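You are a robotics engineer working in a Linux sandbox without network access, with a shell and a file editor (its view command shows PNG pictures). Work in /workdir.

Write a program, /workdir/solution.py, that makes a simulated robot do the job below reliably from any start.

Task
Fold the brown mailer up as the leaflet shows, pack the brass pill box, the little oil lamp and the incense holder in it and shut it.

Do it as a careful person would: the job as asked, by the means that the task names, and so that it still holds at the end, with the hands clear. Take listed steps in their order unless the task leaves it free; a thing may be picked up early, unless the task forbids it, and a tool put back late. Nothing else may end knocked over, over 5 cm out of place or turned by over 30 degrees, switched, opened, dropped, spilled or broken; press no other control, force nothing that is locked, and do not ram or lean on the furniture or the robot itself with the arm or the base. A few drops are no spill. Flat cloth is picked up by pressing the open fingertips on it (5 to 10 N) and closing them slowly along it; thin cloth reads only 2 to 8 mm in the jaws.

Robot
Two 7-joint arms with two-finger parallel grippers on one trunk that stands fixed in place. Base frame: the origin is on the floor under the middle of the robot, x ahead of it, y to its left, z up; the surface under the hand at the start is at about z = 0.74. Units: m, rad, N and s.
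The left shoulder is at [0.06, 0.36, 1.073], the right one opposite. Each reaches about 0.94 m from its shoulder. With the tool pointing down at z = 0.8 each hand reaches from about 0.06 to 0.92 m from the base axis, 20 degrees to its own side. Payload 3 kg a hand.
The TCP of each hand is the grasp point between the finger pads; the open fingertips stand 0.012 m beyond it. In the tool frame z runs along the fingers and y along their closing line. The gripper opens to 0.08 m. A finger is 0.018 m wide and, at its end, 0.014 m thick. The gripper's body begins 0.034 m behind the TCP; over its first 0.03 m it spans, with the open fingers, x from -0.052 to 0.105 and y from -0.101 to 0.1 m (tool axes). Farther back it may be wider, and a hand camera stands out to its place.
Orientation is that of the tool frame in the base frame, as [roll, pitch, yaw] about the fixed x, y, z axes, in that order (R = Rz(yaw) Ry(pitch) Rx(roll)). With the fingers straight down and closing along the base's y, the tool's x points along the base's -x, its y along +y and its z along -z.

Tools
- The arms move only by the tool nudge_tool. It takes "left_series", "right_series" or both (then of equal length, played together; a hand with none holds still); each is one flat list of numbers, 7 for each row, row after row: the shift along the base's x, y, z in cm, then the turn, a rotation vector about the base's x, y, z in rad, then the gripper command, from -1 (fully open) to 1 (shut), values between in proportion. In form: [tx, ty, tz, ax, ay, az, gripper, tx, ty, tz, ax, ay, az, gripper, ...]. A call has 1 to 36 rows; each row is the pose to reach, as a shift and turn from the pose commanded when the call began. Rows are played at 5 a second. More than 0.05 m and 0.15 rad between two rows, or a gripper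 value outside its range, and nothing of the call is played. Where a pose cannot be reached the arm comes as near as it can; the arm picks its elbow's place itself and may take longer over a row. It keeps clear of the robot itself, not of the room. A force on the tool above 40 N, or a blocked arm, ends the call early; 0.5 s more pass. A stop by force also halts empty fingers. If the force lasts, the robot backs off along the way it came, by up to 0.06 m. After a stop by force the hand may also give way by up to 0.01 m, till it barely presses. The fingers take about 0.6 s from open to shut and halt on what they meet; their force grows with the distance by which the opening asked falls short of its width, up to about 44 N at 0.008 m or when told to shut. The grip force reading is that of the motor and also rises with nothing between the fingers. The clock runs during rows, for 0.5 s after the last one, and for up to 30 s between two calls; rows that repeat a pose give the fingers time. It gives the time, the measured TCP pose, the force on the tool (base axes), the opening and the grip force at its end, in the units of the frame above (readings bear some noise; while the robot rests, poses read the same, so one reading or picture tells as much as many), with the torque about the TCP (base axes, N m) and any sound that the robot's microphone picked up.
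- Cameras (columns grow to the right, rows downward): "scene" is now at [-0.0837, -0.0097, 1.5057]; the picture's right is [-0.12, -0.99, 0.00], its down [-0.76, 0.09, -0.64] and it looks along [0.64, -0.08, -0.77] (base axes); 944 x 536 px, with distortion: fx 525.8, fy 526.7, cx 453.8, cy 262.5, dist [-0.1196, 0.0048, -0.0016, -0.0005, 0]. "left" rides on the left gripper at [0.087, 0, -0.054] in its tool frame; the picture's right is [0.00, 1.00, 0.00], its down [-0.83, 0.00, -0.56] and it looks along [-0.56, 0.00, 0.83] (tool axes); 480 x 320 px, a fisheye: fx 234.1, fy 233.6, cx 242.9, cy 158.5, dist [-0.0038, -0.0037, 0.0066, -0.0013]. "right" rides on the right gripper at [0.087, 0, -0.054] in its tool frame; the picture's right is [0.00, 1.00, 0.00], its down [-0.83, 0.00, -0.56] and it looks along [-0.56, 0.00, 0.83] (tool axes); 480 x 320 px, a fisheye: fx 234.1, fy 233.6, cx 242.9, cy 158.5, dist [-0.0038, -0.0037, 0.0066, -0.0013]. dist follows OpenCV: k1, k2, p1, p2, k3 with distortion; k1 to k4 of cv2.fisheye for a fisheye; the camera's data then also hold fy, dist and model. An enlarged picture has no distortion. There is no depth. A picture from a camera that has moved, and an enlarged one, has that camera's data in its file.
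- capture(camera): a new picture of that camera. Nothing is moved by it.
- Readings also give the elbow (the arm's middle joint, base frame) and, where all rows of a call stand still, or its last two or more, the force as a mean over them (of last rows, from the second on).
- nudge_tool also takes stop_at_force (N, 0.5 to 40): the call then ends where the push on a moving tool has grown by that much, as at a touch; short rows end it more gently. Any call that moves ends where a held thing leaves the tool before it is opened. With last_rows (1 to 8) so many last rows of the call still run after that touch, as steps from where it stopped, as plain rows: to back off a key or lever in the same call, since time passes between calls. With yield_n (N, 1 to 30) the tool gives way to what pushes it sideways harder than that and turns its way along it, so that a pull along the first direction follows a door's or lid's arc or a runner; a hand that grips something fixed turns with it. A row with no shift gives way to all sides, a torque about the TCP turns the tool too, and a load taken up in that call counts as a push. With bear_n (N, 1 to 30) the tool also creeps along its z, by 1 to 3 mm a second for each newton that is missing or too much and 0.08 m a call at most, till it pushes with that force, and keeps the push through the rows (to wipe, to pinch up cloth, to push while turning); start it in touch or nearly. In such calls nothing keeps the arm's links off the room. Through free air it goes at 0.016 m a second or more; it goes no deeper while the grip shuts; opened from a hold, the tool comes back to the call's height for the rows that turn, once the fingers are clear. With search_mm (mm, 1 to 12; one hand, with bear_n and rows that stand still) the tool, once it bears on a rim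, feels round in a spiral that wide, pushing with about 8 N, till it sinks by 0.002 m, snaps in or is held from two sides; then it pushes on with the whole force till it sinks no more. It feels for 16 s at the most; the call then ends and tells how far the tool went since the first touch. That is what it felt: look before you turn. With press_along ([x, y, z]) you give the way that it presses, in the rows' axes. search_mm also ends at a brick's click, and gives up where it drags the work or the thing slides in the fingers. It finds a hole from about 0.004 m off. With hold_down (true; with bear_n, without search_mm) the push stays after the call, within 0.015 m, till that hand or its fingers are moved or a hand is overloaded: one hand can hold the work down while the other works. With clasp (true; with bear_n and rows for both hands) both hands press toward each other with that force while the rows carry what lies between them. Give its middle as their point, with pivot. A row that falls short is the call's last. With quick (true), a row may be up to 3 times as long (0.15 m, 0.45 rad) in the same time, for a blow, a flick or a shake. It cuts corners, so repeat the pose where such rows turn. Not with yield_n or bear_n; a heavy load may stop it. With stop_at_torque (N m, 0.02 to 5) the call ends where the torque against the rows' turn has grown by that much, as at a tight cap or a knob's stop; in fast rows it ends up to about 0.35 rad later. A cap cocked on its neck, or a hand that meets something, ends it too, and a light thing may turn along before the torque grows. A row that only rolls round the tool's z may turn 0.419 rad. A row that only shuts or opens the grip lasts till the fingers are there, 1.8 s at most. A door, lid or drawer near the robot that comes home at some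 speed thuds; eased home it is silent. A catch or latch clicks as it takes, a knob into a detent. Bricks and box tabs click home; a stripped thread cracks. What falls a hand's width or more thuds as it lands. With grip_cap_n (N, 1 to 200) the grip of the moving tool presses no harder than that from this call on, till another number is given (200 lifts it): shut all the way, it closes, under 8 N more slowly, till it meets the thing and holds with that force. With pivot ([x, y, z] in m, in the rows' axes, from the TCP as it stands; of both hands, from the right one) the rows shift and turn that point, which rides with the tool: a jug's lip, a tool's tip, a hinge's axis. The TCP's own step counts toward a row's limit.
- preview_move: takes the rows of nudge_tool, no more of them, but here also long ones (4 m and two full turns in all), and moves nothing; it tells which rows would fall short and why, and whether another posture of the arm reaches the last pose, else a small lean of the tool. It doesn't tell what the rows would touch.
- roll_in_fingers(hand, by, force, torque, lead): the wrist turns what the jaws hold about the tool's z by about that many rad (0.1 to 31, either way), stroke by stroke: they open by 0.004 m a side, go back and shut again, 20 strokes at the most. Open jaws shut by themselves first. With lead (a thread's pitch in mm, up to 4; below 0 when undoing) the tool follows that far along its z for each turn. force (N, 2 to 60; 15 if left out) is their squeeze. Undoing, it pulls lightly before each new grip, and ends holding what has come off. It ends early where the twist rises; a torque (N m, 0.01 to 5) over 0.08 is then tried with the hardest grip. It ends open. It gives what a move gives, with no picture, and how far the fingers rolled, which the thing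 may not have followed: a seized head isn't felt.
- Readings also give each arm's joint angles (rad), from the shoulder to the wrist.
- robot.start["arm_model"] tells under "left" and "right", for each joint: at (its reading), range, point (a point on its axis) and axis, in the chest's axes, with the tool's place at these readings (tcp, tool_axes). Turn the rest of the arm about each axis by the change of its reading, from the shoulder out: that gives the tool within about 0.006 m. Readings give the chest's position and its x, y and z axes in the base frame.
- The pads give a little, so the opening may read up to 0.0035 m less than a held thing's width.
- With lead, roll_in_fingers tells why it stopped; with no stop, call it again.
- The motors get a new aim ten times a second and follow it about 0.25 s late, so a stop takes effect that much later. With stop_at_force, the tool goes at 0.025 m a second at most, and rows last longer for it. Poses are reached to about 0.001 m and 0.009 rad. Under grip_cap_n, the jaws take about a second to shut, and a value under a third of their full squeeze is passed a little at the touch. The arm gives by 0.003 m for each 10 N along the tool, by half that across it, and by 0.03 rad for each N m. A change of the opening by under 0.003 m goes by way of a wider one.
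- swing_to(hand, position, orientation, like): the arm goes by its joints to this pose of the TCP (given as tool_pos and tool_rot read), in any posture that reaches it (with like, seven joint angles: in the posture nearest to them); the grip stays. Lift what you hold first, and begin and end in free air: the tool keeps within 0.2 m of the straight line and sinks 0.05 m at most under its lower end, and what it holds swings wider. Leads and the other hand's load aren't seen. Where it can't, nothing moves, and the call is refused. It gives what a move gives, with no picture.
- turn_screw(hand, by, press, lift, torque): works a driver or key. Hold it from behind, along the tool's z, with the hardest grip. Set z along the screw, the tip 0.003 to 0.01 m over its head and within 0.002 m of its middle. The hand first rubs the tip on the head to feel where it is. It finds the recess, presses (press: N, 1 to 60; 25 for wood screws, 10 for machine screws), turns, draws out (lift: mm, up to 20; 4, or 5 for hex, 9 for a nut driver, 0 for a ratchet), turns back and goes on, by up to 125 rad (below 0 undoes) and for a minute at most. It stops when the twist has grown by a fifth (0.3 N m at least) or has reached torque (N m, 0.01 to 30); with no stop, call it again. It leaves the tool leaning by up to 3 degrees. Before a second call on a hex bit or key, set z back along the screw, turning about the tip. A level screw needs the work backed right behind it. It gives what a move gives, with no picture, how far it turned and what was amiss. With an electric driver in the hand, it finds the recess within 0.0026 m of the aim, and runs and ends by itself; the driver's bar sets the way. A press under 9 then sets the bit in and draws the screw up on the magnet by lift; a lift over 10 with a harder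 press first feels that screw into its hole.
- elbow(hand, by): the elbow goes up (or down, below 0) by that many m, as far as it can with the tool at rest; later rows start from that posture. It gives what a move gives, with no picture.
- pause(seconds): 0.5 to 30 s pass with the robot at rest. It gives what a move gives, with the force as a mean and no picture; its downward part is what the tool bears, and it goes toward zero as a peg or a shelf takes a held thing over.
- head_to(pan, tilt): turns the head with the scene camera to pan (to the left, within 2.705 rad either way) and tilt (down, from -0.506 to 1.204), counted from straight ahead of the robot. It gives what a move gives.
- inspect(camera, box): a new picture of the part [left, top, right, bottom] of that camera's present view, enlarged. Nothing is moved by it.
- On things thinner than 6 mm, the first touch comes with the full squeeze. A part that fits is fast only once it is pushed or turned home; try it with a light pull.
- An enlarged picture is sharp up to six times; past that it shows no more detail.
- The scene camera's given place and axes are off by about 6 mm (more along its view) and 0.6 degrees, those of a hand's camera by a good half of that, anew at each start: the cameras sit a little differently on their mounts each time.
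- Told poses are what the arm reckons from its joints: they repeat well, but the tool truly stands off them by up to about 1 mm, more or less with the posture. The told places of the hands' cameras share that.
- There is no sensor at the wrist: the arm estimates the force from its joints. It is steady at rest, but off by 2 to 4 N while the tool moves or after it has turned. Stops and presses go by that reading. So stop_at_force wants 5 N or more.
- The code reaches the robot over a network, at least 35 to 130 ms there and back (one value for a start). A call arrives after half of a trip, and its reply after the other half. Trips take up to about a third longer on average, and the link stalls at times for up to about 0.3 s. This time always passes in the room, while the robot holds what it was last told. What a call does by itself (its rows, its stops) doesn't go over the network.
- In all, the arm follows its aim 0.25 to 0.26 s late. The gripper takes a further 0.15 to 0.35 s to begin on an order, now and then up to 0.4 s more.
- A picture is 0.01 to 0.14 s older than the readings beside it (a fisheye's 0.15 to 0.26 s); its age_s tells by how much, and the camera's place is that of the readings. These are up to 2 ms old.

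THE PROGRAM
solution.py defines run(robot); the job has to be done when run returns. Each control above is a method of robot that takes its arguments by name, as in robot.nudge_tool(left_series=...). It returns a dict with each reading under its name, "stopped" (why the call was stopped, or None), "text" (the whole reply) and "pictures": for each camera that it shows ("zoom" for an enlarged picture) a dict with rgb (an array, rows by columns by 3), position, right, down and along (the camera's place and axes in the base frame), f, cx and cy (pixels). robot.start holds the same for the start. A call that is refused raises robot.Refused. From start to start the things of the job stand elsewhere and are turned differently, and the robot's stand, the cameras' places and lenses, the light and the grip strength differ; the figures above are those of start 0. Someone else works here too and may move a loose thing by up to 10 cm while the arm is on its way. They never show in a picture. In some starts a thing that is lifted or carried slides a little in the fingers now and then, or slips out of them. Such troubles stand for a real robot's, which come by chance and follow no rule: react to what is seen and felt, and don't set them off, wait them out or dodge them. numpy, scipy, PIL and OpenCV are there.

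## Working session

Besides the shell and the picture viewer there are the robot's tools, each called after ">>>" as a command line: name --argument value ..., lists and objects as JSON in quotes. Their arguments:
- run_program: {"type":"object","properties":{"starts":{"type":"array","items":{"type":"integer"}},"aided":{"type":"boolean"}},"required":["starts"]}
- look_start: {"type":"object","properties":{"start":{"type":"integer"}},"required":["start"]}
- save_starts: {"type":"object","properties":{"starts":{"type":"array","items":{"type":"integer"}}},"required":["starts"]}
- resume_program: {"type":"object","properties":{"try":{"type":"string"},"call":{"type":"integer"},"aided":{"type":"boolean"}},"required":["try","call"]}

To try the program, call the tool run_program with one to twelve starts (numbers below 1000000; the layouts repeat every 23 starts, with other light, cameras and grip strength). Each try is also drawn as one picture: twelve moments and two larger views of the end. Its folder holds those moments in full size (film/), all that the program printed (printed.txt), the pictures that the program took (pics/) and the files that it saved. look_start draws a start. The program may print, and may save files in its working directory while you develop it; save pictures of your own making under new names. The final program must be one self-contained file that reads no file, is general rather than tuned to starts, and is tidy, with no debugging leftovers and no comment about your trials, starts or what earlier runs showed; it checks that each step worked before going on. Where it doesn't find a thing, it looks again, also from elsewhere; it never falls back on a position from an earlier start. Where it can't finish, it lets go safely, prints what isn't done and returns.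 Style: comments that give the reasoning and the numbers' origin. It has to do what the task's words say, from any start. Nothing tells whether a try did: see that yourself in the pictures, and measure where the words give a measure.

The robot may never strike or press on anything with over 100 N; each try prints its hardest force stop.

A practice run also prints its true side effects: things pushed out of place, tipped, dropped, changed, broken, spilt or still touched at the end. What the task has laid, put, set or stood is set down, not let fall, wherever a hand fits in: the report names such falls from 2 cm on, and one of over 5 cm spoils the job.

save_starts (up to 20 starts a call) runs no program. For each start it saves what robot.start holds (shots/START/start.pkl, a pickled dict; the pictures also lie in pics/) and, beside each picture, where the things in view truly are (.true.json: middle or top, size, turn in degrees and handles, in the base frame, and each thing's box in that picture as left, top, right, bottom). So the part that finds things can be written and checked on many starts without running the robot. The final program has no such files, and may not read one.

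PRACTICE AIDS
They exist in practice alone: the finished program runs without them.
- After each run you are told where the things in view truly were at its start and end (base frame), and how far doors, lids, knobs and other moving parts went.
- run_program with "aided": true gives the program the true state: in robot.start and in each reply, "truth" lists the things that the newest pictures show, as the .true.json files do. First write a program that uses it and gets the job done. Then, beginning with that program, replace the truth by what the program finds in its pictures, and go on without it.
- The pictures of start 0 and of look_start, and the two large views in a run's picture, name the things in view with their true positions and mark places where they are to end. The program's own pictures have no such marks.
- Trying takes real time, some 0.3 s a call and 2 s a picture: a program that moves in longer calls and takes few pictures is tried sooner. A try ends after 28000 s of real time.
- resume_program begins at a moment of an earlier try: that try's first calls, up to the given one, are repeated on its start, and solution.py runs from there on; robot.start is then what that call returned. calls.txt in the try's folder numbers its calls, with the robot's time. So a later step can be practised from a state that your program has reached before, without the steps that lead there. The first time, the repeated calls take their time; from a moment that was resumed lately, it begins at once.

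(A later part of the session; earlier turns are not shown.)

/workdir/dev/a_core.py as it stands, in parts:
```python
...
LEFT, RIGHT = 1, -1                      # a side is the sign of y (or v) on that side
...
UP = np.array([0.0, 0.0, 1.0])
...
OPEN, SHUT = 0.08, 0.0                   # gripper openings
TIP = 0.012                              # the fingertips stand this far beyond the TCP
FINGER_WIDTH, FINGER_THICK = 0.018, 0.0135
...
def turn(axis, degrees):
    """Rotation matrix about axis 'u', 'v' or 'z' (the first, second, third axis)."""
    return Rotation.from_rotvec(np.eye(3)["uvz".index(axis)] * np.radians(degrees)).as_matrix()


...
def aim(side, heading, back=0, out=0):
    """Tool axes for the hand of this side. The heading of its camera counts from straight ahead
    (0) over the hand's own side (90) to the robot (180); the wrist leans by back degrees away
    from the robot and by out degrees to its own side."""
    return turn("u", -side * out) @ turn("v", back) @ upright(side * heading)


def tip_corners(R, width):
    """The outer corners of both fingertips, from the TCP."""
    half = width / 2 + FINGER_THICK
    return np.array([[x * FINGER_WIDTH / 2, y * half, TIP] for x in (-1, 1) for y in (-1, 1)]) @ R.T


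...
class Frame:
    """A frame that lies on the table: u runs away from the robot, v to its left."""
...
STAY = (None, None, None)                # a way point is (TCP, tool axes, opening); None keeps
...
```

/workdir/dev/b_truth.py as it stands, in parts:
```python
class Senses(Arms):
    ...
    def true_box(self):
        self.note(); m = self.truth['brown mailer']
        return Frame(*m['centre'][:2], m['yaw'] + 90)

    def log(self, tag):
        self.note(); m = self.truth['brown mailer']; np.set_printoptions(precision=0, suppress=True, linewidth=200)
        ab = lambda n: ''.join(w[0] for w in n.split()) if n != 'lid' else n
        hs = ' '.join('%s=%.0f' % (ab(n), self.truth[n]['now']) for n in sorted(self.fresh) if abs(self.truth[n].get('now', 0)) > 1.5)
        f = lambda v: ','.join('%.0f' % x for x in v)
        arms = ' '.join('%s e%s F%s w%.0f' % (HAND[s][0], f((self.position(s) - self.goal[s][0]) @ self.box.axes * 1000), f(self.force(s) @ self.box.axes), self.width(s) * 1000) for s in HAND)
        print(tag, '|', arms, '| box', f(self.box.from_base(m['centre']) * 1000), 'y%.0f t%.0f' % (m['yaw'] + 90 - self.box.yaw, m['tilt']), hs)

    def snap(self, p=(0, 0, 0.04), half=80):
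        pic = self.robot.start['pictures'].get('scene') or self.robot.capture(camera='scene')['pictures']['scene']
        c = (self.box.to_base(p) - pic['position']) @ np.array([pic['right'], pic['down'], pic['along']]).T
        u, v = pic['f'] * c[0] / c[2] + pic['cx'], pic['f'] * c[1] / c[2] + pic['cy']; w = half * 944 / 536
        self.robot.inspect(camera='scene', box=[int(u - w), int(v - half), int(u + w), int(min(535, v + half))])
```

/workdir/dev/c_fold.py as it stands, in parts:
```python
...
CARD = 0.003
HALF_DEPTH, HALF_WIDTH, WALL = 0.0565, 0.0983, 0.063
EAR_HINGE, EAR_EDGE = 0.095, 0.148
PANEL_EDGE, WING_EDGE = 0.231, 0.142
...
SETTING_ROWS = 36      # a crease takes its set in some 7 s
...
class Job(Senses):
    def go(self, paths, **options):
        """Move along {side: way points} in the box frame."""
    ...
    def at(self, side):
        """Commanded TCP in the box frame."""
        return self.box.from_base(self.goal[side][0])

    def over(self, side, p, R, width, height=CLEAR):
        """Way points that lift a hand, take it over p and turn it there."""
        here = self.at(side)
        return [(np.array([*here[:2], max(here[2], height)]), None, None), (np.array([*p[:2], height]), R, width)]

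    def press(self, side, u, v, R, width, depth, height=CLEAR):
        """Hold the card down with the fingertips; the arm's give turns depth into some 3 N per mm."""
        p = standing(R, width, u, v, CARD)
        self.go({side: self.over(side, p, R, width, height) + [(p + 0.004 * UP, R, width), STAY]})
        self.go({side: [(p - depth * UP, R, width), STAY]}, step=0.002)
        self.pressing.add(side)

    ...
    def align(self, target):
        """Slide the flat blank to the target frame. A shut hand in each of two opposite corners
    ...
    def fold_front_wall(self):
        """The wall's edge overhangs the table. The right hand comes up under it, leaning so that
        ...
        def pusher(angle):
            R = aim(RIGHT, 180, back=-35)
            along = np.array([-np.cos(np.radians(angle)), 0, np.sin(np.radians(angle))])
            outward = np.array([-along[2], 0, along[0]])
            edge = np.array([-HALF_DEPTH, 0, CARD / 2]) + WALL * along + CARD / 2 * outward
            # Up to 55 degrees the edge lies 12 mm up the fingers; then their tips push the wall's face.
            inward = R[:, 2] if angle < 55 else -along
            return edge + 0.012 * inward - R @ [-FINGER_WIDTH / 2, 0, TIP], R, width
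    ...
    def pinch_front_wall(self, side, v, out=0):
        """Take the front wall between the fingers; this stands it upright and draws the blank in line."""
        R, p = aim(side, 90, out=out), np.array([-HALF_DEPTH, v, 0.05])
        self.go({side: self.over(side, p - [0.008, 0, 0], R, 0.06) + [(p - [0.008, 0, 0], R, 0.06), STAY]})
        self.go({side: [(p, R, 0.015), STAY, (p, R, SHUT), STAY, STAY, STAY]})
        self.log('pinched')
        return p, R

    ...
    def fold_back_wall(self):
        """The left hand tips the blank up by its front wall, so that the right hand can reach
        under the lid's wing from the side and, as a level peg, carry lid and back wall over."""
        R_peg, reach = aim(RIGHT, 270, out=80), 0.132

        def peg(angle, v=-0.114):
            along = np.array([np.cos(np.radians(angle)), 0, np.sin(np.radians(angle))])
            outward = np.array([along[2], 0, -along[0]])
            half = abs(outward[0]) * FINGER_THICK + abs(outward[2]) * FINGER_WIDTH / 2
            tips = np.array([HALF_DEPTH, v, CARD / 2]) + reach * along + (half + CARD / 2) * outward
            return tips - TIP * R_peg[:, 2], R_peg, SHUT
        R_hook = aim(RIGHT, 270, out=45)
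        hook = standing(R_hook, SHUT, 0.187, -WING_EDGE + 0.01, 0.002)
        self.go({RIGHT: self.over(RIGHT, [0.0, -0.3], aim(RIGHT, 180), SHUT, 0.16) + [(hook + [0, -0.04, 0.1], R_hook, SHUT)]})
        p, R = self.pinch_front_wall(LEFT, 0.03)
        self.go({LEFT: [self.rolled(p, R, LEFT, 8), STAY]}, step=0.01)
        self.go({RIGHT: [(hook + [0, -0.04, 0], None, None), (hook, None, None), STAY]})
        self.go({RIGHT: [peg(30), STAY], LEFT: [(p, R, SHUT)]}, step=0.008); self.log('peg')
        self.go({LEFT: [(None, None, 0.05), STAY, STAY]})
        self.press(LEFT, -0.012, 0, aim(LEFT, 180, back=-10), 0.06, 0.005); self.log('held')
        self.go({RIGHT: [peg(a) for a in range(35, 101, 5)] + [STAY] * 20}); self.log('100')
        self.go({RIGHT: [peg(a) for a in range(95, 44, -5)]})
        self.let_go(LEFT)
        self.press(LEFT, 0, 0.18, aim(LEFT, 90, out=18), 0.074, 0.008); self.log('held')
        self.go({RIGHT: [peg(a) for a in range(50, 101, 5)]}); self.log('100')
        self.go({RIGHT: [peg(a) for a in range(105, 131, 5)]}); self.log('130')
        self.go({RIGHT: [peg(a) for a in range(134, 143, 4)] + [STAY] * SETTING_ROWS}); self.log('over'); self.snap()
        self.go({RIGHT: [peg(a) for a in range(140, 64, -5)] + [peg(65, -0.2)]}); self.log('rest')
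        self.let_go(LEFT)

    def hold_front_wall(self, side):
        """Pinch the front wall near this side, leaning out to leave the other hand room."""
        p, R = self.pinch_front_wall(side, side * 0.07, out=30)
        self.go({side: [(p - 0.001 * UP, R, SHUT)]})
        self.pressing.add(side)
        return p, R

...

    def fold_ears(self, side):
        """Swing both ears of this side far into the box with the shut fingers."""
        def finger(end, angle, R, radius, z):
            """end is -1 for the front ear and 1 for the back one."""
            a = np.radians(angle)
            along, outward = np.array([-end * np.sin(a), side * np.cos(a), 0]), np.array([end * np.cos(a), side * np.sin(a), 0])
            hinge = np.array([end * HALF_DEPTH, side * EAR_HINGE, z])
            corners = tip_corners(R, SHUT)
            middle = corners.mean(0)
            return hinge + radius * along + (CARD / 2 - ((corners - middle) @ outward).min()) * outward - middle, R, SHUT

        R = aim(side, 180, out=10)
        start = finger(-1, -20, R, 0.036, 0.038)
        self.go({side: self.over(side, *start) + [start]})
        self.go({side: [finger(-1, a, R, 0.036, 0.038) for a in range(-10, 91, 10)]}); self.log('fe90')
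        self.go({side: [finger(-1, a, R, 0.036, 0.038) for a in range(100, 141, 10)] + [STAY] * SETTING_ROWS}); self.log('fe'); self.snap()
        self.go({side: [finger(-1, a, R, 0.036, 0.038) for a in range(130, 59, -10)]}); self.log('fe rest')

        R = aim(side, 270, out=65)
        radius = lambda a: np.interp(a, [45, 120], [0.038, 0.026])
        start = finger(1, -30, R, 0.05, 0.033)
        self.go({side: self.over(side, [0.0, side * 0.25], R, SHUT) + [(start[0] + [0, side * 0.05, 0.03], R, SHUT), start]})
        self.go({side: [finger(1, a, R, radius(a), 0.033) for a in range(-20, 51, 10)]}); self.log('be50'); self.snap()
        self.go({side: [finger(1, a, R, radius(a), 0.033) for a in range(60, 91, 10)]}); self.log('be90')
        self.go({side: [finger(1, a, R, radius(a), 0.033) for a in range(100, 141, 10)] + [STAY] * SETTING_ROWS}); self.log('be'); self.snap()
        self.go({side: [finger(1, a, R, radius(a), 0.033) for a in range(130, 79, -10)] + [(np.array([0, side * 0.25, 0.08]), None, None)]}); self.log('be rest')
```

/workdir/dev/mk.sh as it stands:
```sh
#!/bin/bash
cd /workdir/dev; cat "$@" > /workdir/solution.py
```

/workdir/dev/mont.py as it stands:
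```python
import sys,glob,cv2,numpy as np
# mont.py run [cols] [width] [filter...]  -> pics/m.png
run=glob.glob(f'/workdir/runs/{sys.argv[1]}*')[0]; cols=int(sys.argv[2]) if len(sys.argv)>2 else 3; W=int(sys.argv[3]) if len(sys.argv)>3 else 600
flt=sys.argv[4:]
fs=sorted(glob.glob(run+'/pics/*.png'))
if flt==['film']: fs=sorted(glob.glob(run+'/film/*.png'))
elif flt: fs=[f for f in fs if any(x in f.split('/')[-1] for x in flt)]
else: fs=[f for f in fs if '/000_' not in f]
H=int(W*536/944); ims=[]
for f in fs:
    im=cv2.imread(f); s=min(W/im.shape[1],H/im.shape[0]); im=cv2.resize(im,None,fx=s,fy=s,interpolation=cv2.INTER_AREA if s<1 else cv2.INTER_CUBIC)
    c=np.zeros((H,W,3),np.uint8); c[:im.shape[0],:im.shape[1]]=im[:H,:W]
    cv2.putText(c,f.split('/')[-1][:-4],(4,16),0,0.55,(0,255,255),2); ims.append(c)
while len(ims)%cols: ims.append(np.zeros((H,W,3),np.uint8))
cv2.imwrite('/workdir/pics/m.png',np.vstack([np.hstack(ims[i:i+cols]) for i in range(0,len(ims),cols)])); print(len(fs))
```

```bash
cd /workdir/dev && python - <<'E'
s=open('c_fold.py').read()
i=s.index('    def fold_ears(self, side):')
s=s[:i]+'''    def fold_ears(self, side):
        """Swing both ears of this side far into the box with the shut fingers."""
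        def finger(end, angle, lean, radius, z, back=0.0):
            """The fingers against the outside of the front (end -1) or back (1) ear at this angle."""
            R, a = aim(side, 180, **lean), np.radians(angle)
            along, outward = np.array([-end * np.sin(a), side * np.cos(a), 0]), np.array([end * np.cos(a), side * np.sin(a), 0])
            hinge = np.array([end * HALF_DEPTH + back, side * EAR_HINGE, z])
            corners = tip_corners(R, SHUT)
            middle = corners.mean(0)
            rim = np.r_[corners, corners + R[:, 2] * (0.054 - z) / R[2, 2]] - middle
            return hinge + radius * along + (CARD / 2 - (rim @ outward).min()) * outward - middle, R, SHUT

        def front(angle):
            return finger(-1, angle, dict(out=10), 0.036, 0.038)

        def back(angle):
            # The lid's wing overhangs this ear, so the hand leans toward the robot at first.
            lean, radius, offset = (np.interp(angle, [20, 60, 90, 140], values) for values in (
                [40, 30, 25, 25], [0.045, 0.04, 0.036, 0.036], [0.01, 0.002, 0, 0.006]))
            return finger(1, angle, dict(back=-lean), radius, 0.036, offset)

        start = front(-20)
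        self.go({side: self.over(side, *start) + [start]})
        self.go({side: [front(a) for a in range(-10, 141, 10)] + [STAY] * SETTING_ROWS}); self.log('fe')
        self.go({side: [front(a) for a in range(130, 59, -10)]}); self.log('fe rest')

        p, R, _ = start = back(-10)
        outside = p + [0, side * 0.04, 0]
        self.go({side: self.over(side, outside - [0.06, 0, 0], R, SHUT) + [(outside - [0.03, 0, 0], R, SHUT), (outside, R, SHUT), start]}); self.log('be start'); self.snap()
        self.go({side: [back(a) for a in range(0, 51, 10)]}); self.log('be50'); self.snap()
        self.go({side: [back(a) for a in range(60, 91, 10)]}); self.log('be90')
        self.go({side: [back(a) for a in range(100, 141, 10)] + [STAY] * SETTING_ROWS}); self.log('be'); self.snap()
        self.go({side: [back(a) for a in range(130, 59, -10)]})
        self.go({side: [(self.at(side) + [-0.03, side * 0.02, 0.06], None, None)]}); self.log('be rest'); self.snap()
'''
s=s.replace('''        R_peg, reach = aim(RIGHT, 270, out=80), 0.132

        def peg(angle, v=-0.114):
''','''        R_peg = aim(RIGHT, 270, out=80)

        def peg(angle, v=-0.107):
            reach = np.interp(angle, [50, 100], [0.136, 0.122])
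''').replace("self.press(LEFT, 0, 0.18, aim","self.press(LEFT, 0, 0.195, aim")
s=s.replace("self.go({RIGHT: [peg(a) for a in range(140, 64, -5)] + [peg(65, -0.2)]}); self.log('rest')","self.go({RIGHT: [peg(a) for a in range(140, 64, -5)] + [peg(65, -0.2)]}); self.log('rest')")
open('c_fold.py','w').write(s)
E
cat > z_run.py <<'E'


def run(robot):
    j = Job(robot); j.box = j.true_box()
    j.align(Frame(0.447 + 0.1195 - 0.025, 0, 0)); j.log('aligned')
    j.fold_front_wall()
    j.fold_back_wall(); j.log('bw')
    j.go({LEFT: j.over(LEFT, [-0.06, 0.2], aim(LEFT, 90), 0.06)}); j.box = j.true_box(); j.log('moved')
    j.box = Frame(j.box.x, j.box.y, 0)
    j.hold_front_wall(LEFT)
    j.fold_ears(RIGHT)
E
./mk.sh a_core.py b_truth.py c_fold.py z_run.py
```

```text
(no output)
```

>>> run_program --starts '[9]' --aided true

```text
start 9: the program ran to its end; ended at 166 s after 53 calls; force stops 0; side effects: mailer front is still touched; picture: runs/027_start9/film.png
truly, at the start (base frame, m): brown mailer middle [0.574, 0.016, 0.741], turned -95.0 degrees; brass pill box middle [0.748, 0.362, 0.751], turned 105.0 degrees; brown mailer inside top [0.578, 0.016, 0.743], turned -95.0 degrees; little oil lamp middle [0.58, -0.299, 0.75], turned 128.0 degrees; incense holder middle [0.791, -0.204, 0.751], turned 92.0 degrees; brown mailer right inner wall middle [0.557, -0.182, 0.741], turned to 0.0 degrees (shut 90.0, open 0.0); brown mailer left inner wall middle [0.592, 0.215, 0.741], turned to 0.0 degrees (shut 90.0, open 0.0); brown mailer right wall top middle [0.56, -0.148, 0.741], turned to 0.0 degrees (shut 90.0, open 0.0); brown mailer left wall top middle [0.589, 0.181, 0.741], turned to 0.0 degrees (shut 90.0, open 0.0); brown mailer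 right back ear middle [0.65, -0.111, 0.741], turned to 0.0 degrees (shut 90.0, open 0.0); brown mailer right outer wall middle [0.563, -0.113, 0.741], turned to -0.0 degrees (shut 90.0, open 0.0); brown mailer left outer wall middle [0.586, 0.146, 0.741], turned to -0.0 degrees (shut 90.0, open 0.0); brown mailer left back ear middle [0.671, 0.128, 0.741], turned to 0.0 degrees (shut 90.0, open 0.0); brown mailer right lid wing middle [0.739, -0.109, 0.741], turned to 0.0 degrees (shut 90.0, open 0.0); brown mailer left front ear middle [0.498, 0.143, 0.741], turned to -0.0 degrees (shut 90.0, open 0.0); brown mailer right front ear middle [0.477, -0.096, 0.741], turned to -0.0 degrees (shut 90.0, open 0.0)
truly, at the end (base frame, m): brown mailer middle [0.541, 0.002, 0.742], turned -90.0 degrees; brass pill box middle [0.748, 0.362, 0.751], turned 105.0 degrees; brown mailer inside top [0.545, 0.002, 0.743], turned -90.0 degrees; little oil lamp middle [0.58, -0.299, 0.75], turned 128.0 degrees; incense holder middle [0.791, -0.204, 0.751], turned 92.0 degrees; brown mailer left front ear middle [0.484, 0.122, 0.772], turned to -1.2 degrees (shut 90.0, open 0.0); brown mailer front wall middle [0.484, 0.002, 0.773], turned to 90.0 degrees (shut 90.0, open 0.0); brown mailer left outer wall middle [0.541, 0.132, 0.742], turned to 0.3 degrees (shut 90.0, open 0.0); brown mailer right lid wing middle [0.615, -0.093, 0.86], turned to 69.7 degrees (shut 90.0, open 0.0); brown mailer right back ear middle [0.584, -0.099, 0.778], turned to 76.0 degrees (shut 90.0, open 0.0); brown mailer right front ear middle [0.509, -0.097, 0.772], turned to 80.6 degrees (shut 90.0, open 0.0); brown mailer right wall top middle [0.541, -0.163, 0.742], turned to 0.0 degrees (shut 90.0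, open 0.0); brown mailer right outer wall middle [0.541, -0.128, 0.742], turned to 0.0 degrees (shut 90.0, open 0.0); brown mailer right inner wall middle [0.541, -0.197, 0.742], turned to -0.0 degrees (shut 90.0, open 0.0); brown mailer left wall top middle [0.541, 0.167, 0.742], turned to -0.5 degrees (shut 90.0, open 0.0); brown mailer left back ear middle [0.608, 0.122, 0.77], turned to -1.2 degrees (shut 90.0, open 0.0)
truly, parts that move: brown mailer right inner wall turns from 90 (shut) to 0 (open) degrees: 0 at the start, 0 to 0 on the way, -0 at the end; brown mailer left inner wall turns from 90 (shut) to 0 (open) degrees: 0 at the start, 0 to 0.9 on the way, 0.5 at the end; brown mailer right wall top turns from 90 (shut) to 0 (open) degrees: 0 at the start, -0.1 to 0 on the way, 0 at the end; brown mailer left wall top turns from 90 (shut) to 0 (open) degrees: 0 at the start, -0.6 to 1.2 on the way, -0.5 at the end; brown mailer right back ear turns from 90 (shut) to 0 (open) degrees: 0 at the start, -1.9 to 129.5 on the way, 76 at the end; brown mailer right outer wall turns from 90 (shut) to 0 (open) degrees: -0 at the start, -0 to 0.5 on the way, 0 at the end; brown mailer left outer wall turns from 90 (shut) to 0 (open) degrees: -0 at the start, -0 to 2.3 on the way, 0.3 at the end; brown mailer left back ear turns from 90 (shut) to 0 (open) degrees: 0 at the start, -1.9 to 0.2 on the way, -1.2 at the end
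aligned | l e0,-0,0 F-1,-3,-2 w0 r e-0,0,-1 F-0,0,-2 w0 | box 1,0,2 y0 t0 
over | l e4,-0,5 F-0,-1,12 w60 r e-0,0,2 F-2,-0,3 w60 | box 5,0,1 y0 t0 fw=135
rest | l e3,-0,5 F-1,-2,12 w60 r e-0,0,-1 F-1,-0,-1 w60 | box 5,0,1 y0 t0 fw=79
pinched | l e0,0,0 F-3,-2,2 w3 r e0,0,0 F2,1,-2 w0 | box 1,0,2 y0 t0 fw=90
peg | l e0,0,0 F-2,-0,3 w3 r e-0,-0,1 F2,1,-4 w0 | box -0,0,18 y0 t17 fw=106 rlw=5
held | l e2,0,6 F-2,1,15 w61 r e-0,-0,0 F1,-0,-3 w0 | box 2,1,2 y2 t1 bw=22 fw=79 lid=6 rlw=18
100 | l e2,0,5 F-1,1,14 w61 r e0,0,0 F3,1,-1 w0 | box 1,1,1 y1 t0 bw=95 fw=79 lid=6 rlw=15
held | l e0,0,8 F-10,-1,23 w73 r e-0,0,0 F2,1,-2 w0 | box -0,1,2 y1 t0 bw=47 rlw=7
100 | l e0,0,8 F-9,-2,23 w73 r e-0,-0,1 F4,0,-1 w0 | box -0,1,5 y1 t2 low=2 lid=3 rlw=15
130 | l e0,-0,8 F-9,-2,23 w73 r e-0,0,0 F5,-1,-1 w0 | box -0,2,10 y1 t4 lbe=-2 low=2 rlw=14
over | l e0,-0,8 F-9,-1,23 w73 r e-0,-0,0 F3,2,-0 w0 | box -1,1,2 y1 t0 lbe=-2 rbe=-2 rlw=12
rest | l e0,-0,8 F-9,0,23 w73 r e-1,0,-0 F3,-0,-2 w0 | box -1,1,2 y1 t0 rlw=7
bw | l e0,0,-1 F-3,0,1 w73 r e0,0,-1 F4,1,-2 w0 | box -1,1,2 y1 t0 rlw=7
moved | l e-0,1,-1 F-0,-2,2 w60 r e0,0,-1 F3,1,-1 w0 | box 0,0,2 y0 t0 rlw=7
pinched | l e-0,0,-0 F-3,-1,3 w3 r e0,0,-0 F3,2,-2 w0 | box 0,1,2 y0 t0 bw=74 fw=90 rlw=7
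fe | l e-0,0,1 F-3,-1,6 w3 r e1,0,-0 F-1,-2,-1 w0 | box 0,1,2 y0 t0 bw=71 fw=90 rfe=138 rlw=7
fe rest | l e0,0,1 F-4,-1,6 w3 r e0,-0,-0 F0,0,-1 w0 | box 1,1,2 y0 t0 bw=71 fw=90 rfe=81
be start | l e0,4,1 F-5,6,7 w3 r e3,-6,3 F1,-14,3 w0 | box 4,9,1 y4 t0 fw=91 rbe=5 rfe=81 rlw=8
be50 | l e1,2,1 F-2,4,5 w3 r e1,-2,1 F1,-8,-1 w0 | box 4,6,2 y2 t0 fw=90 rbe=41 rfe=81 rlw=29
be90 | l e1,2,1 F-3,1,5 w3 r e0,-1,0 F-1,-4,0 w0 | box 4,4,1 y2 t0 bw=83 fw=90 rbe=84 rfe=81 rlw=78
be | l e0,1,1 F-3,-0,6 w3 r e-0,-0,1 F-1,-3,1 w0 | box 2,3,1 y1 t0 bw=75 fw=90 rbe=130 rfe=81 rlw=121
be rest | l e-0,0,1 F-2,-2,6 w3 r e0,0,-0 F-1,0,-2 w0 | box 1,1,2 y0 t0 fw=90 rbe=76 rfe=81 rlw=70
```

```bash
cd /workdir/dev && python mont.py 027 3 600 zoom
```

```text
5
```

View /workdir/pics/m.png

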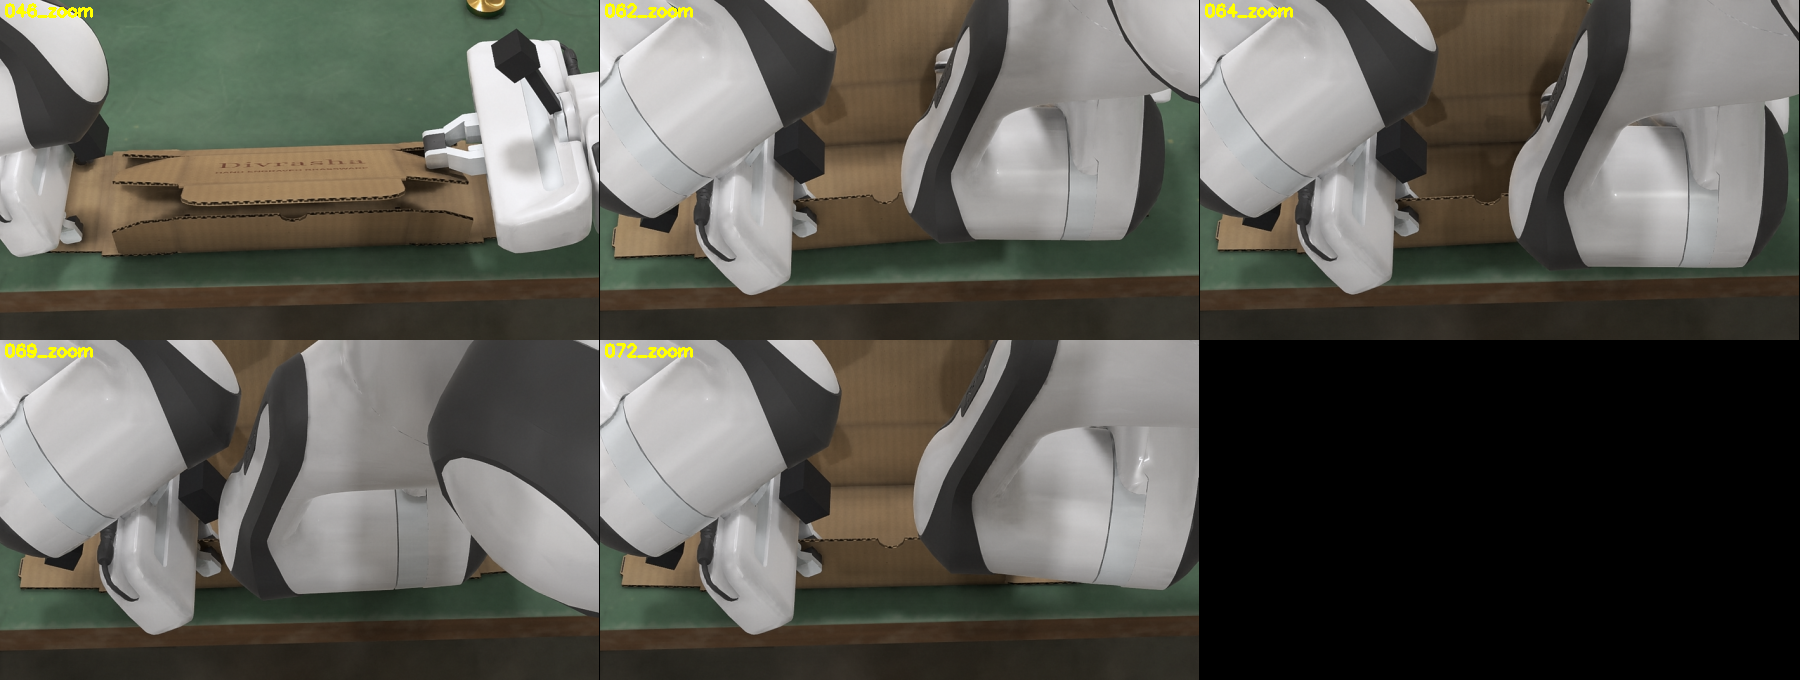

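```bash
cd /workdir/dev
python - <<'E'
s=open('c_fold.py').read()
i=s.index('    def hold_front_wall(self, side):')
s=s[:i]+'''    def hold_front_wall(self, side, v=0.07):
        """Pinch the front wall near this side, leaning out to leave the other hand room."""
        p, R = self.pinch_front_wall(side, side * v, out=30)
        self.go({side: [(p - 0.001 * UP, R, SHUT)]})
        self.pressing.add(side)
        return p, R

    def release_front_wall(self, side):
        self.pressing.discard(side)
        here = self.at(side)
        self.go({side: [(None, None, 0.045), STAY, STAY, (here + [0, side * 0.03, 0.05], None, None), (here + [-0.03, side * 0.2, 0.12], None, None)]})

    def fold_ears(self, side):
        """Swing both ears of this side far into the box with the inner finger of the open hand."""
        def finger(end, angle, lean, radius, z, back=0.0):
            """The finger against the outside of the front (end -1) or back (1) ear at this angle."""
            R, a = aim(side, 180, back=-lean), np.radians(angle)
            along, outward = np.array([-end * np.sin(a), side * np.cos(a), 0]), np.array([end * np.cos(a), side * np.sin(a), 0])
            hinge = np.array([end * HALF_DEPTH + back, side * EAR_HINGE, z])
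            corners = np.array([[x * FINGER_WIDTH / 2, y * FINGER_THICK / 2, 0] for x in (-1, 1) for y in (-1, 1)]) @ R.T
            rim = np.r_[corners, corners + R[:, 2] * (0.054 - z) / R[2, 2]]
            tip = hinge + radius * along + (CARD / 2 - (rim @ outward).min()) * outward
            return tip + [0, side * (OPEN + FINGER_THICK) / 2, 0] - TIP * R[:, 2], R, OPEN

        def front(angle):
            return finger(-1, angle, 0, 0.036, 0.038)

        def back(angle):
            # The lid's wing overhangs this ear, so the hand leans toward the robot at first.
            lean, radius, offset = (np.interp(angle, [20, 60, 90, 140], values) for values in (
                [40, 30, 25, 25], [0.042, 0.04, 0.036, 0.034], [0.01, 0.002, 0, 0.002]))
            return finger(1, angle, lean, radius, 0.036, offset)

        start = front(-20)
        self.go({side: self.over(side, *start) + [start]})
        self.go({side: [front(a) for a in range(-10, 141, 10)] + [STAY] * SETTING_ROWS}); self.log('fe')
        self.go({side: [front(a) for a in range(130, 59, -10)]})

        p, R, _ = start = back(-10)
        outside = p + [0, side * 0.03, 0]
        self.go({side: [(outside - [0.1, 0, -0.01], None, None), (outside - [0.05, 0, 0], R, None), (outside, R, None), start]}); self.log('be start')
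        self.go({side: [back(a) for a in range(0, 51, 10)]}); self.log('be50')
        self.go({side: [back(a) for a in range(60, 91, 10)]}); self.log('be90')
        self.go({side: [back(a) for a in range(100, 146, 9)] + [STAY] * SETTING_ROWS}); self.log('be')
        self.go({side: [back(a) for a in range(130, 59, -10)]})
        self.go({side: [(self.at(side) + [-0.04, side * 0.04, 0.06], None, None)]}); self.log('be rest')

    def raise_side_wall(self, side, grip, pivot):
        """The other hand, which pinches at grip, rolls the blank about the line v = pivot, so that
        this one gets under the side panel and stands it up."""
        R = turn("z", side * 12) @ aim(side, 270, out=45)

        def hook(angle):
            a = np.radians(angle)
            along, outward = np.array([0, side * np.cos(a), np.sin(a)]), np.array([0, side * np.sin(a), -np.cos(a)])
            edge = np.array([-0.01, side * HALF_WIDTH, CARD / 2]) + (PANEL_EDGE - HALF_WIDTH) * along + CARD / 2 * outward
            return edge + 0.015 * (R[:, 2] if angle < 45 else -along) - R @ [FINGER_WIDTH / 2, 0, TIP], R, SHUT
        p, _, _ = hook(11)
        outside = p + [0, side * 0.035, 0]
        roll, edge = turn("u", side * np.degrees(0.04 / (PANEL_EDGE + abs(pivot)))), np.array([0, pivot, 0])
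        self.go({side: self.over(side, outside, R, SHUT) + [(outside, R, SHUT)],
                 -side: [(edge + roll @ (grip[0] - edge), roll @ grip[1], SHUT)]}); self.log('rolled')
        self.go({side: [hook(11), STAY]}, step=0.01)
        self.go({-side: [(grip[0] - 0.001 * UP, grip[1], SHUT)], side: [hook(20)]}, step=0.005); self.log('hooked')
        self.go({side: [hook(a) for a in range(25, 61, 5)]}); self.log('60')
        self.go({side: [hook(a) for a in range(65, 96, 5)] + [STAY] * 25}); self.log('95'); self.snap()
        self.go({side: [hook(a) for a in range(90, 44, -9)] + [(hook(45)[0] + [0, side * 0.04, 0.02], None, None)]}); self.log('rest')

    def lock_side_wall(self, side):
        """One finger rolls the inner wall over and down; then both pinch the double wall."""
        R = aim(side, 180, back=-10)

        def fingers(pad, z, width=0.044):
            """The inner finger's pad at |v| = pad, its tip at this height."""
            return np.array([0, side * (pad + width / 2), z]) - TIP * R[:, 2], R, width
        start = fingers(0.225, 0.075)
        self.go({side: self.over(side, *start, height=0.14) + [start]})
        self.go({side: [fingers(0.17, 0.085), fingers(0.125, 0.1)]}, step=0.008); self.log('up')
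        self.go({side: [fingers(0.085, 0.1), fingers(0.068, 0.09)]}, step=0.006); self.log('45'); self.snap()
        self.go({side: [fingers(0.059, 0.07)]}, step=0.005); self.log('90')
        self.go({side: [fingers(0.059, 0.03)]}, step=0.005); self.log('135'); self.snap()
        self.go({side: [fingers(0.075, 0.03, 0.027), STAY, fingers(0.085, 0.03, 0.017), STAY, STAY]}, step=0.005); self.log('near')
        self.go({side: [fingers(0.093, 0.03, 0.004), STAY, STAY, STAY, STAY]}, step=0.003); self.log('pinch'); print(self.reading['text'][-300:])
        self.go({side: [(None, None, 0.035), STAY, STAY, (self.at(side) + 0.07 * UP, None, None), (self.at(side) + [-0.04, side * 0.15, 0.1], None, None)]}); self.log('free'); self.snap()
'''
open('c_fold.py','w').write(s)
E
cat > z_run.py <<'E'


def run(robot):
    j = Job(robot); j.box = j.true_box()
    j.goal[LEFT] = (*j.goal[LEFT][:2], 0.06)
    j.go({LEFT: j.over(LEFT, [-0.06, 0.25], aim(LEFT, 180), 0.06)})
    j.box = Frame(j.box.x, j.box.y, 0)
    j.hold_front_wall(RIGHT)
    j.fold_ears(LEFT)
    j.release_front_wall(RIGHT)
    grip = j.hold_front_wall(LEFT)
    j.fold_ears(RIGHT)
    j.raise_side_wall(RIGHT, grip, PANEL_EDGE)
    j.lock_side_wall(RIGHT)
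E
./mk.sh a_core.py b_truth.py c_fold.py z_run.py; cut -c1-110 ../runs/027_start9/calls.txt | sed -n 28,42p
```

```text
28 100.3 s nudge_tool
29 102.2 s nudge_tool
30 110.0 s nudge_tool
31 111.3 s nudge_tool
32 111.4 s inspect
33 115.9 s nudge_tool
34 117.4 s nudge_tool
35 119.2 s nudge_tool
36 121.7 s nudge_tool
37 124.1 s nudge_tool
38 124.9 s nudge_tool
39 130.4 s nudge_tool
40 138.6 s nudge_tool
41 142.5 s nudge_tool
42 144.9 s nudge_tool
```

>>> resume_program --try "027_start9" --call 35 --aided true

```text
start 9: the program ran to its end; ended at 271 s after 52 calls; force stops 0; side effects: mailer front is still touched; picture: runs/028_start9/film.png
truly, at the start (base frame, m): brown mailer middle [0.574, 0.016, 0.741], turned -95.0 degrees; brass pill box middle [0.748, 0.362, 0.751], turned 105.0 degrees; brown mailer inside top [0.578, 0.016, 0.743], turned -95.0 degrees; little oil lamp middle [0.58, -0.299, 0.75], turned 128.0 degrees; incense holder middle [0.791, -0.204, 0.751], turned 92.0 degrees; brown mailer right inner wall middle [0.557, -0.182, 0.741], turned to 0.0 degrees (shut 90.0, open 0.0); brown mailer left inner wall middle [0.592, 0.215, 0.741], turned to 0.0 degrees (shut 90.0, open 0.0); brown mailer right wall top middle [0.56, -0.148, 0.741], turned to 0.0 degrees (shut 90.0, open 0.0); brown mailer left wall top middle [0.589, 0.181, 0.741], turned to 0.0 degrees (shut 90.0, open 0.0); brown mailer right back ear middle [0.65, -0.111, 0.741], turned to 0.0 degrees (shut 90.0, open 0.0); brown mailer right outer wall middle [0.563, -0.113, 0.741], turned to -0.0 degrees (shut 90.0, open 0.0); brown mailer left outer wall middle [0.586, 0.146, 0.741], turned to -0.0 degrees (shut 90.0, open 0.0); brown mailer left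 back ear middle [0.671, 0.128, 0.741], turned to 0.0 degrees (shut 90.0, open 0.0); brown mailer right lid wing middle [0.739, -0.109, 0.741], turned to 0.0 degrees (shut 90.0, open 0.0); brown mailer left front ear middle [0.498, 0.143, 0.741], turned to -0.0 degrees (shut 90.0, open 0.0); brown mailer right front ear middle [0.477, -0.096, 0.741], turned to -0.0 degrees (shut 90.0, open 0.0)
truly, at the end (base frame, m): brown mailer middle [0.541, 0.001, 0.742], turned -90.0 degrees; brass pill box middle [0.748, 0.362, 0.751], turned 105.0 degrees; brown mailer inside top [0.545, 0.001, 0.743], turned -90.0 degrees; little oil lamp middle [0.58, -0.299, 0.75], turned 128.0 degrees; incense holder middle [0.791, -0.204, 0.751], turned 92.0 degrees; brown mailer left front ear middle [0.509, 0.099, 0.772], turned to 81.1 degrees (shut 90.0, open 0.0); brown mailer front wall middle [0.484, 0.001, 0.773], turned to 89.7 degrees (shut 90.0, open 0.0); brown mailer left outer wall middle [0.541, 0.131, 0.742], turned to 0.4 degrees (shut 90.0, open 0.0); brown mailer left back ear middle [0.582, 0.101, 0.777], turned to 78.9 degrees (shut 90.0, open 0.0); brown mailer left wall top middle [0.541, 0.166, 0.742], turned to 0.9 degrees (shut 90.0, open 0.0); brown mailer back wall middle [0.606, 0.001, 0.772], turned to 74.2 degrees (shut 90.0, open 0.0); brown mailer right wall top middle [0.541, -0.138, 0.794], turned to 29.8 degrees (shut 90.0, open 0.0); brown mailer left inner wall middle [0.54, 0.2, 0.743], turned to 0.4 degrees (shut 90.0, open 0.0); brown mailer right inner wall middle [0.541, -0.113, 0.814], turned to 65.7 degrees (shut 90.0, open 0.0); brown mailer left lid wing middle [0.63, 0.111, 0.855], turned to -1.2 degrees (shut 90.0, open 0.0); brown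 mailer right front ear middle [0.509, -0.096, 0.772], turned to 86.4 degrees (shut 90.0, open 0.0)
truly, parts that move: brown mailer right inner wall turns from 90 (shut) to 0 (open) degrees: 0 at the start, 0 to 116.7 on the way, 65.7 at the end; brown mailer left inner wall turns from 90 (shut) to 0 (open) degrees: 0 at the start, 0 to 0.9 on the way, 0.4 at the end; brown mailer right wall top turns from 90 (shut) to 0 (open) degrees: 0 at the start, -0.1 to 61.4 on the way, 29.8 at the end; brown mailer left wall top turns from 90 (shut) to 0 (open) degrees: 0 at the start, -0.6 to 1.9 on the way, 0.9 at the end; brown mailer right back ear turns from 90 (shut) to 0 (open) degrees: 0 at the start, -1.9 to 138.6 on the way, 89.5 at the end; brown mailer right outer wall turns from 90 (shut) to 0 (open) degrees: -0 at the start, -0 to 90.4 on the way, 89.9 at the end; brown mailer left outer wall turns from 90 (shut) to 0 (open) degrees: -0 at the start, -2.4 to 5.1 on the way, 0.4 at the end; brown mailer left back ear turns from 90 (shut) to 0 (open) degrees: 0 at the start, -1.9 to 136.4 on the way, 78.9 at the end
y0 t0 bw=72 fw=90 lbe=79 lfe=81
fe | l e0,-0,2 F-3,2,6 w3 r e-0,-1,1 F-1,-2,1 w78 | box 1,0,1 y0 t0 fw=90 lbe=79 lfe=81 rfe=139 rlw=4
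be start | l e-0,3,1 F-5,8,5 w3 r e3,-6,3 F1,-14,3 w79 | box 2,5,1 y2 t0 bw=72 fw=90 lbe=79 lfe=81 rbe=2 rlw=4
be50 | l e0,0,1 F-2,4,6 w3 r e-0,-1,0 F-1,1,1 w80 | box 1,1,1 y0 t0 fw=90 lbe=79 lfe=81 rbe=46 rfe=82 rlw=4
be90 | l e0,-0,1 F-2,3,5 w3 r e-1,0,0 F-0,-4,-0 w80 | box 0,0,2 y0 t0 fw=90 lbe=79 lfe=81 rbe=90 rfe=82 rlw=4
be | l e0,-0,1 F-2,2,6 w3 r e-0,-1,0 F-2,-2,-1 w80 | box 1,0,1 y0 t0 fw=90 lbe=79 lfe=81 rbe=139 rfe=82 rlw=4
be rest | l e0,-1,1 F-1,2,6 w3 r e0,-0,0 F-1,-1,-0 w80 | box 0,0,2 y0 t0 bw=76 fw=90 lbe=79 lfe=81 rfe=82 rlw=4
rolled | l e0,-1,0 F-3,-2,3 w3 r e0,-0,0 F0,1,-1 w0 | box 0,0,16 y0 t8 bw=74 fw=84 lbe=79 lfe=81 low=5
hooked | l e1,-1,2 F-2,-1,4 w3 r e-0,-1,1 F2,1,-4 w0 | box 2,0,2 y0 t0 bw=74 fw=90 lbe=79 lfe=81 rbe=81 rfe=82 riw=7 row=13 rwt=7
60 | l e0,-1,2 F-2,-3,3 w3 r e-0,-1,0 F3,-1,-4 w0 | box 1,0,2 y0 t0 fw=90 lbe=79 lfe=81 rbe=81 rfe=87 riw=7 rlw=4 row=54 rwt=8
95 | l e0,-1,2 F-2,-2,4 w3 r e-0,-0,0 F3,0,-2 w0 | box 1,0,2 y0 t0 fw=90 lbe=79 lfe=81 rbe=90 rfe=90 riw=6 rlw=4 row=90 rwt=7
rest | l e0,-1,2 F-1,-3,3 w3 r e0,1,0 F3,1,-2 w0 | box 1,0,2 y0 t0 bw=74 fw=90 lbe=79 lfe=81 rfe=86 row=48
up | l e0,-0,2 F-3,0,5 w3 r e-0,-0,1 F-1,-1,-1 w44 | box 1,1,1 y0 t0 fw=90 lbe=79 lfe=81 rbe=85 rfe=89 riw=10 rlw=4 row=78 rwt=11
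45 | l e0,-0,2 F-3,2,5 w3 r e0,-0,1 F-0,-3,0 w44 | box 2,1,1 y0 t0 fw=90 lbe=79 lfe=81 rbe=94 rfe=90 riw=20 rlw=4 row=90 rwt=43
90 | l e0,-0,2 F-3,2,6 w3 r e0,-1,1 F0,-2,3 w44 | box 2,1,1 y0 t0 bw=73 fw=90 lbe=79 lfe=81 rbe=99 rfe=90 riw=28 rlw=4 row=90 rwt=61
135 | l e0,-1,1 F-2,-0,6 w3 r e-0,2,3 F-0,1,4 w45 | box 1,0,1 y0 t0 bw=73 fw=90 lbe=79 lfe=81 rbe=91 rfe=90 riw=93 rlw=4 row=89 rwt=43
near | l e0,-4,2 F-1,-4,7 w3 r e-0,4,2 F-1,7,3 w25 | box 1,-3,1 y0 t0 bw=73 fw=90 lbe=79 lfe=81 rbe=89 rfe=90 riw=115 rlw=4 row=90 rwt=39
pinch | l e0,-4,2 F-2,-5,7 w3 r e-0,3,2 F-1,6,2 w21 | box 1,-3,2 y0 t0 bw=74 fw=90 lbe=79 lfe=81 rbe=90 rfe=90 riw=117 rlw=4 row=90 rwt=42
elbow: [0.3112, -0.3689, 1.2813]
left joints allow a turn about the tool's z of: [1.396, -4.363]
right joints allow a turn about the tool's z of: [1.92, -5.061]
chest position: [-0.0, 0.0001, 1.073]
chest axes: [[1.0, 0.0, 0.0001], [0.0, 1.0, 0.0], [-0.0001, 0.0, 1.0]]
head pan, tilt: [-0.031, 0.81]
free | l e0,-1,1 F-2,-2,4 w3 r e0,-1,0 F-1,-1,-0 w35 | box 1,0,2 y0 t0 bw=74 fw=90 lbe=79 lfe=81 rfe=86 riw=66 rwt=30
```

```bash
cd /workdir/dev && python mont.py 028 2 800 zoom; head -9 ../runs/028_start9/printed.txt; cut -c1-60 ../runs/028_start9/calls.txt | tail -28 | tr '\n' ';'
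```

```text
4
pinched | l e0,-1,0 F-1,-1,-0 w60 r e-0,-0,0 F-4,-1,2 w3 | box 1,-2,2 y0 t0 bw=73 fw=90 rlw=7
fe | l e0,-1,0 F0,1,-0 w80 r e-0,-1,1 F-4,-2,6 w3 | box 0,-2,1 y0 t0 fw=90 lfe=138
be start | l e2,4,3 F1,12,6 w79 r e-0,-3,1 F-6,-7,6 w3 | box 2,-7,1 y-2 t0 bw=75 fw=90 lbe=4
be50 | l e3,3,2 F8,7,6 w79 r e-1,-2,1 F-6,-7,5 w3 | box -2,-2,2 y1 t1 fw=90 lbe=33 lfe=81 low=-2 lwt=2
be90 | l e0,-1,1 F1,2,1 w80 r e-1,-1,1 F-4,-3,5 w3 | box -1,-2,1 y0 t0 fw=90 lbe=91 lfe=81
be | l e0,-1,0 F-1,2,2 w80 r e-0,-1,1 F-4,-2,4 w3 | box 1,-2,2 y0 t0 bw=77 fw=90 lbe=136 lfe=81
be rest | l e-0,-1,0 F0,-1,-1 w80 r e-0,-0,1 F-4,-2,4 w3 | box 0,-2,2 y0 t0 bw=75 fw=90 lbe=79 lfe=81
pinched | l e0,-1,1 F-4,0,2 w3 r e-0,-0,0 F-4,-1,1 w45 | box 1,0,2 y0 t0 bw=72 fw=90 lbe=79 lfe=81
fe | l e0,-0,2 F-3,2,6 w3 r e-0,-1,1 F-1,-2,1 w78 | box 1,0,1 y0 t0 fw=90 lbe=79 lfe=81 rfe=139 rlw=4
60 209.5 s nudge_tool;61 211.0 s nudge_tool;62 218.8 s nudge_tool;63 220.7 s nudge_tool;64 222.9 s nudge_tool;65 224.2 s nudge_tool;66 229.7 s nudge_tool;67 231.3 s nudge_tool;68 233.0 s nudge_tool;69 235.3 s nudge_tool;70 242.4 s nudge_tool;71 242.5 s capture;72 242.7 s inspect;73 245.8 s nudge_tool;74 251.6 s nudge_tool;75 254.8 s nudge_tool;76 257.7 s nudge_tool;77 257.9 s capture;78 258.0 s inspect;79 259.7 s nudge_tool;80 262.2 s nudge_tool;81 262.3 s capture;82 262.5 s inspect;83 264.8 s nudge_tool;84 267.0 s nudge_tool;85 270.7 s nudge_tool;86 270.9 s capture;87 271.1 s inspect;
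```

View /workdir/pics/m.png

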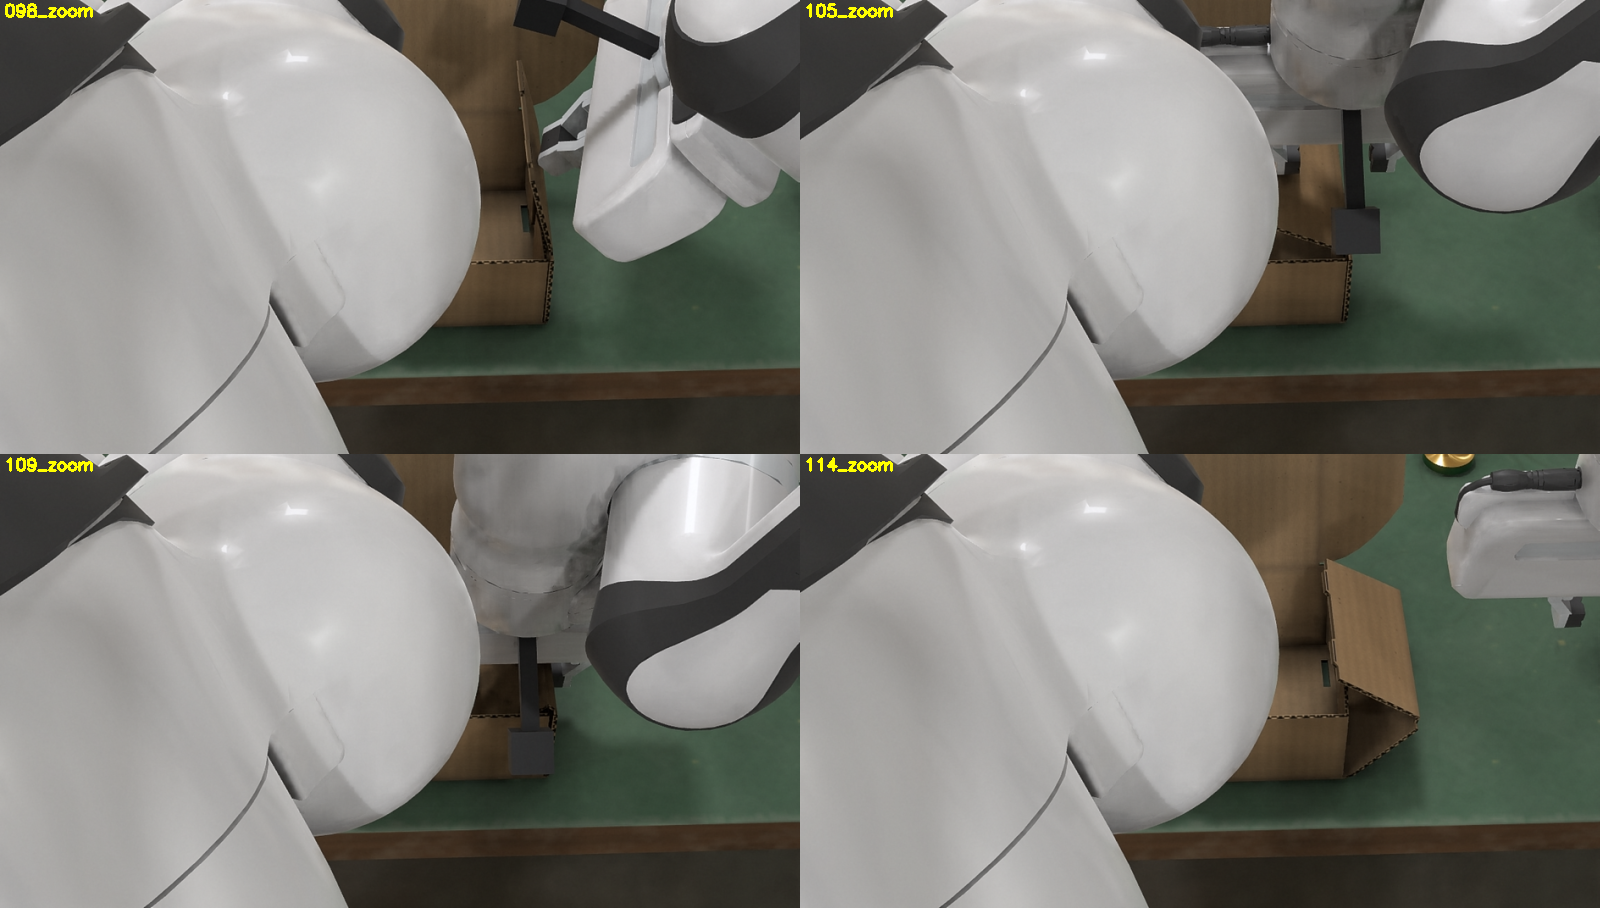

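```bash
cd /workdir/dev
python - <<'E'
s=open('c_fold.py').read()
s=s.replace('''        self.log('rest')

        self.pressing.clear()''','''        self.log('rest')
        for top, secs in ((142, 7), (142, 28), (142, 84), (142, 0), (142, 0), (150, 7), (158, 7), (166, 7)):
            self.go({RIGHT: [pusher(a) for a in np.arange(70, top + 1, 4)] + [STAY] * (5 * secs + 2)}, step=0.006); self.log('over %d %d' % (top, secs))
            self.go({RIGHT: [pusher(a) for a in np.arange(top, 60, -8)]}); self.log('rest')
        self.go({RIGHT: [STAY] * 140}); self.log('later')
        self.pressing.clear()''')
open('c_test.py','w').write(s)
E
cat > z_t.py <<'E'


def run(robot):
    j = Job(robot); j.box = j.true_box()
    j.align(Frame(0.447 + 0.1195 - 0.025, 0, 0)); j.log('aligned')
    j.fold_front_wall()
E
./mk.sh a_core.py b_truth.py c_test.py z_t.py
```

```text
(no output)
```

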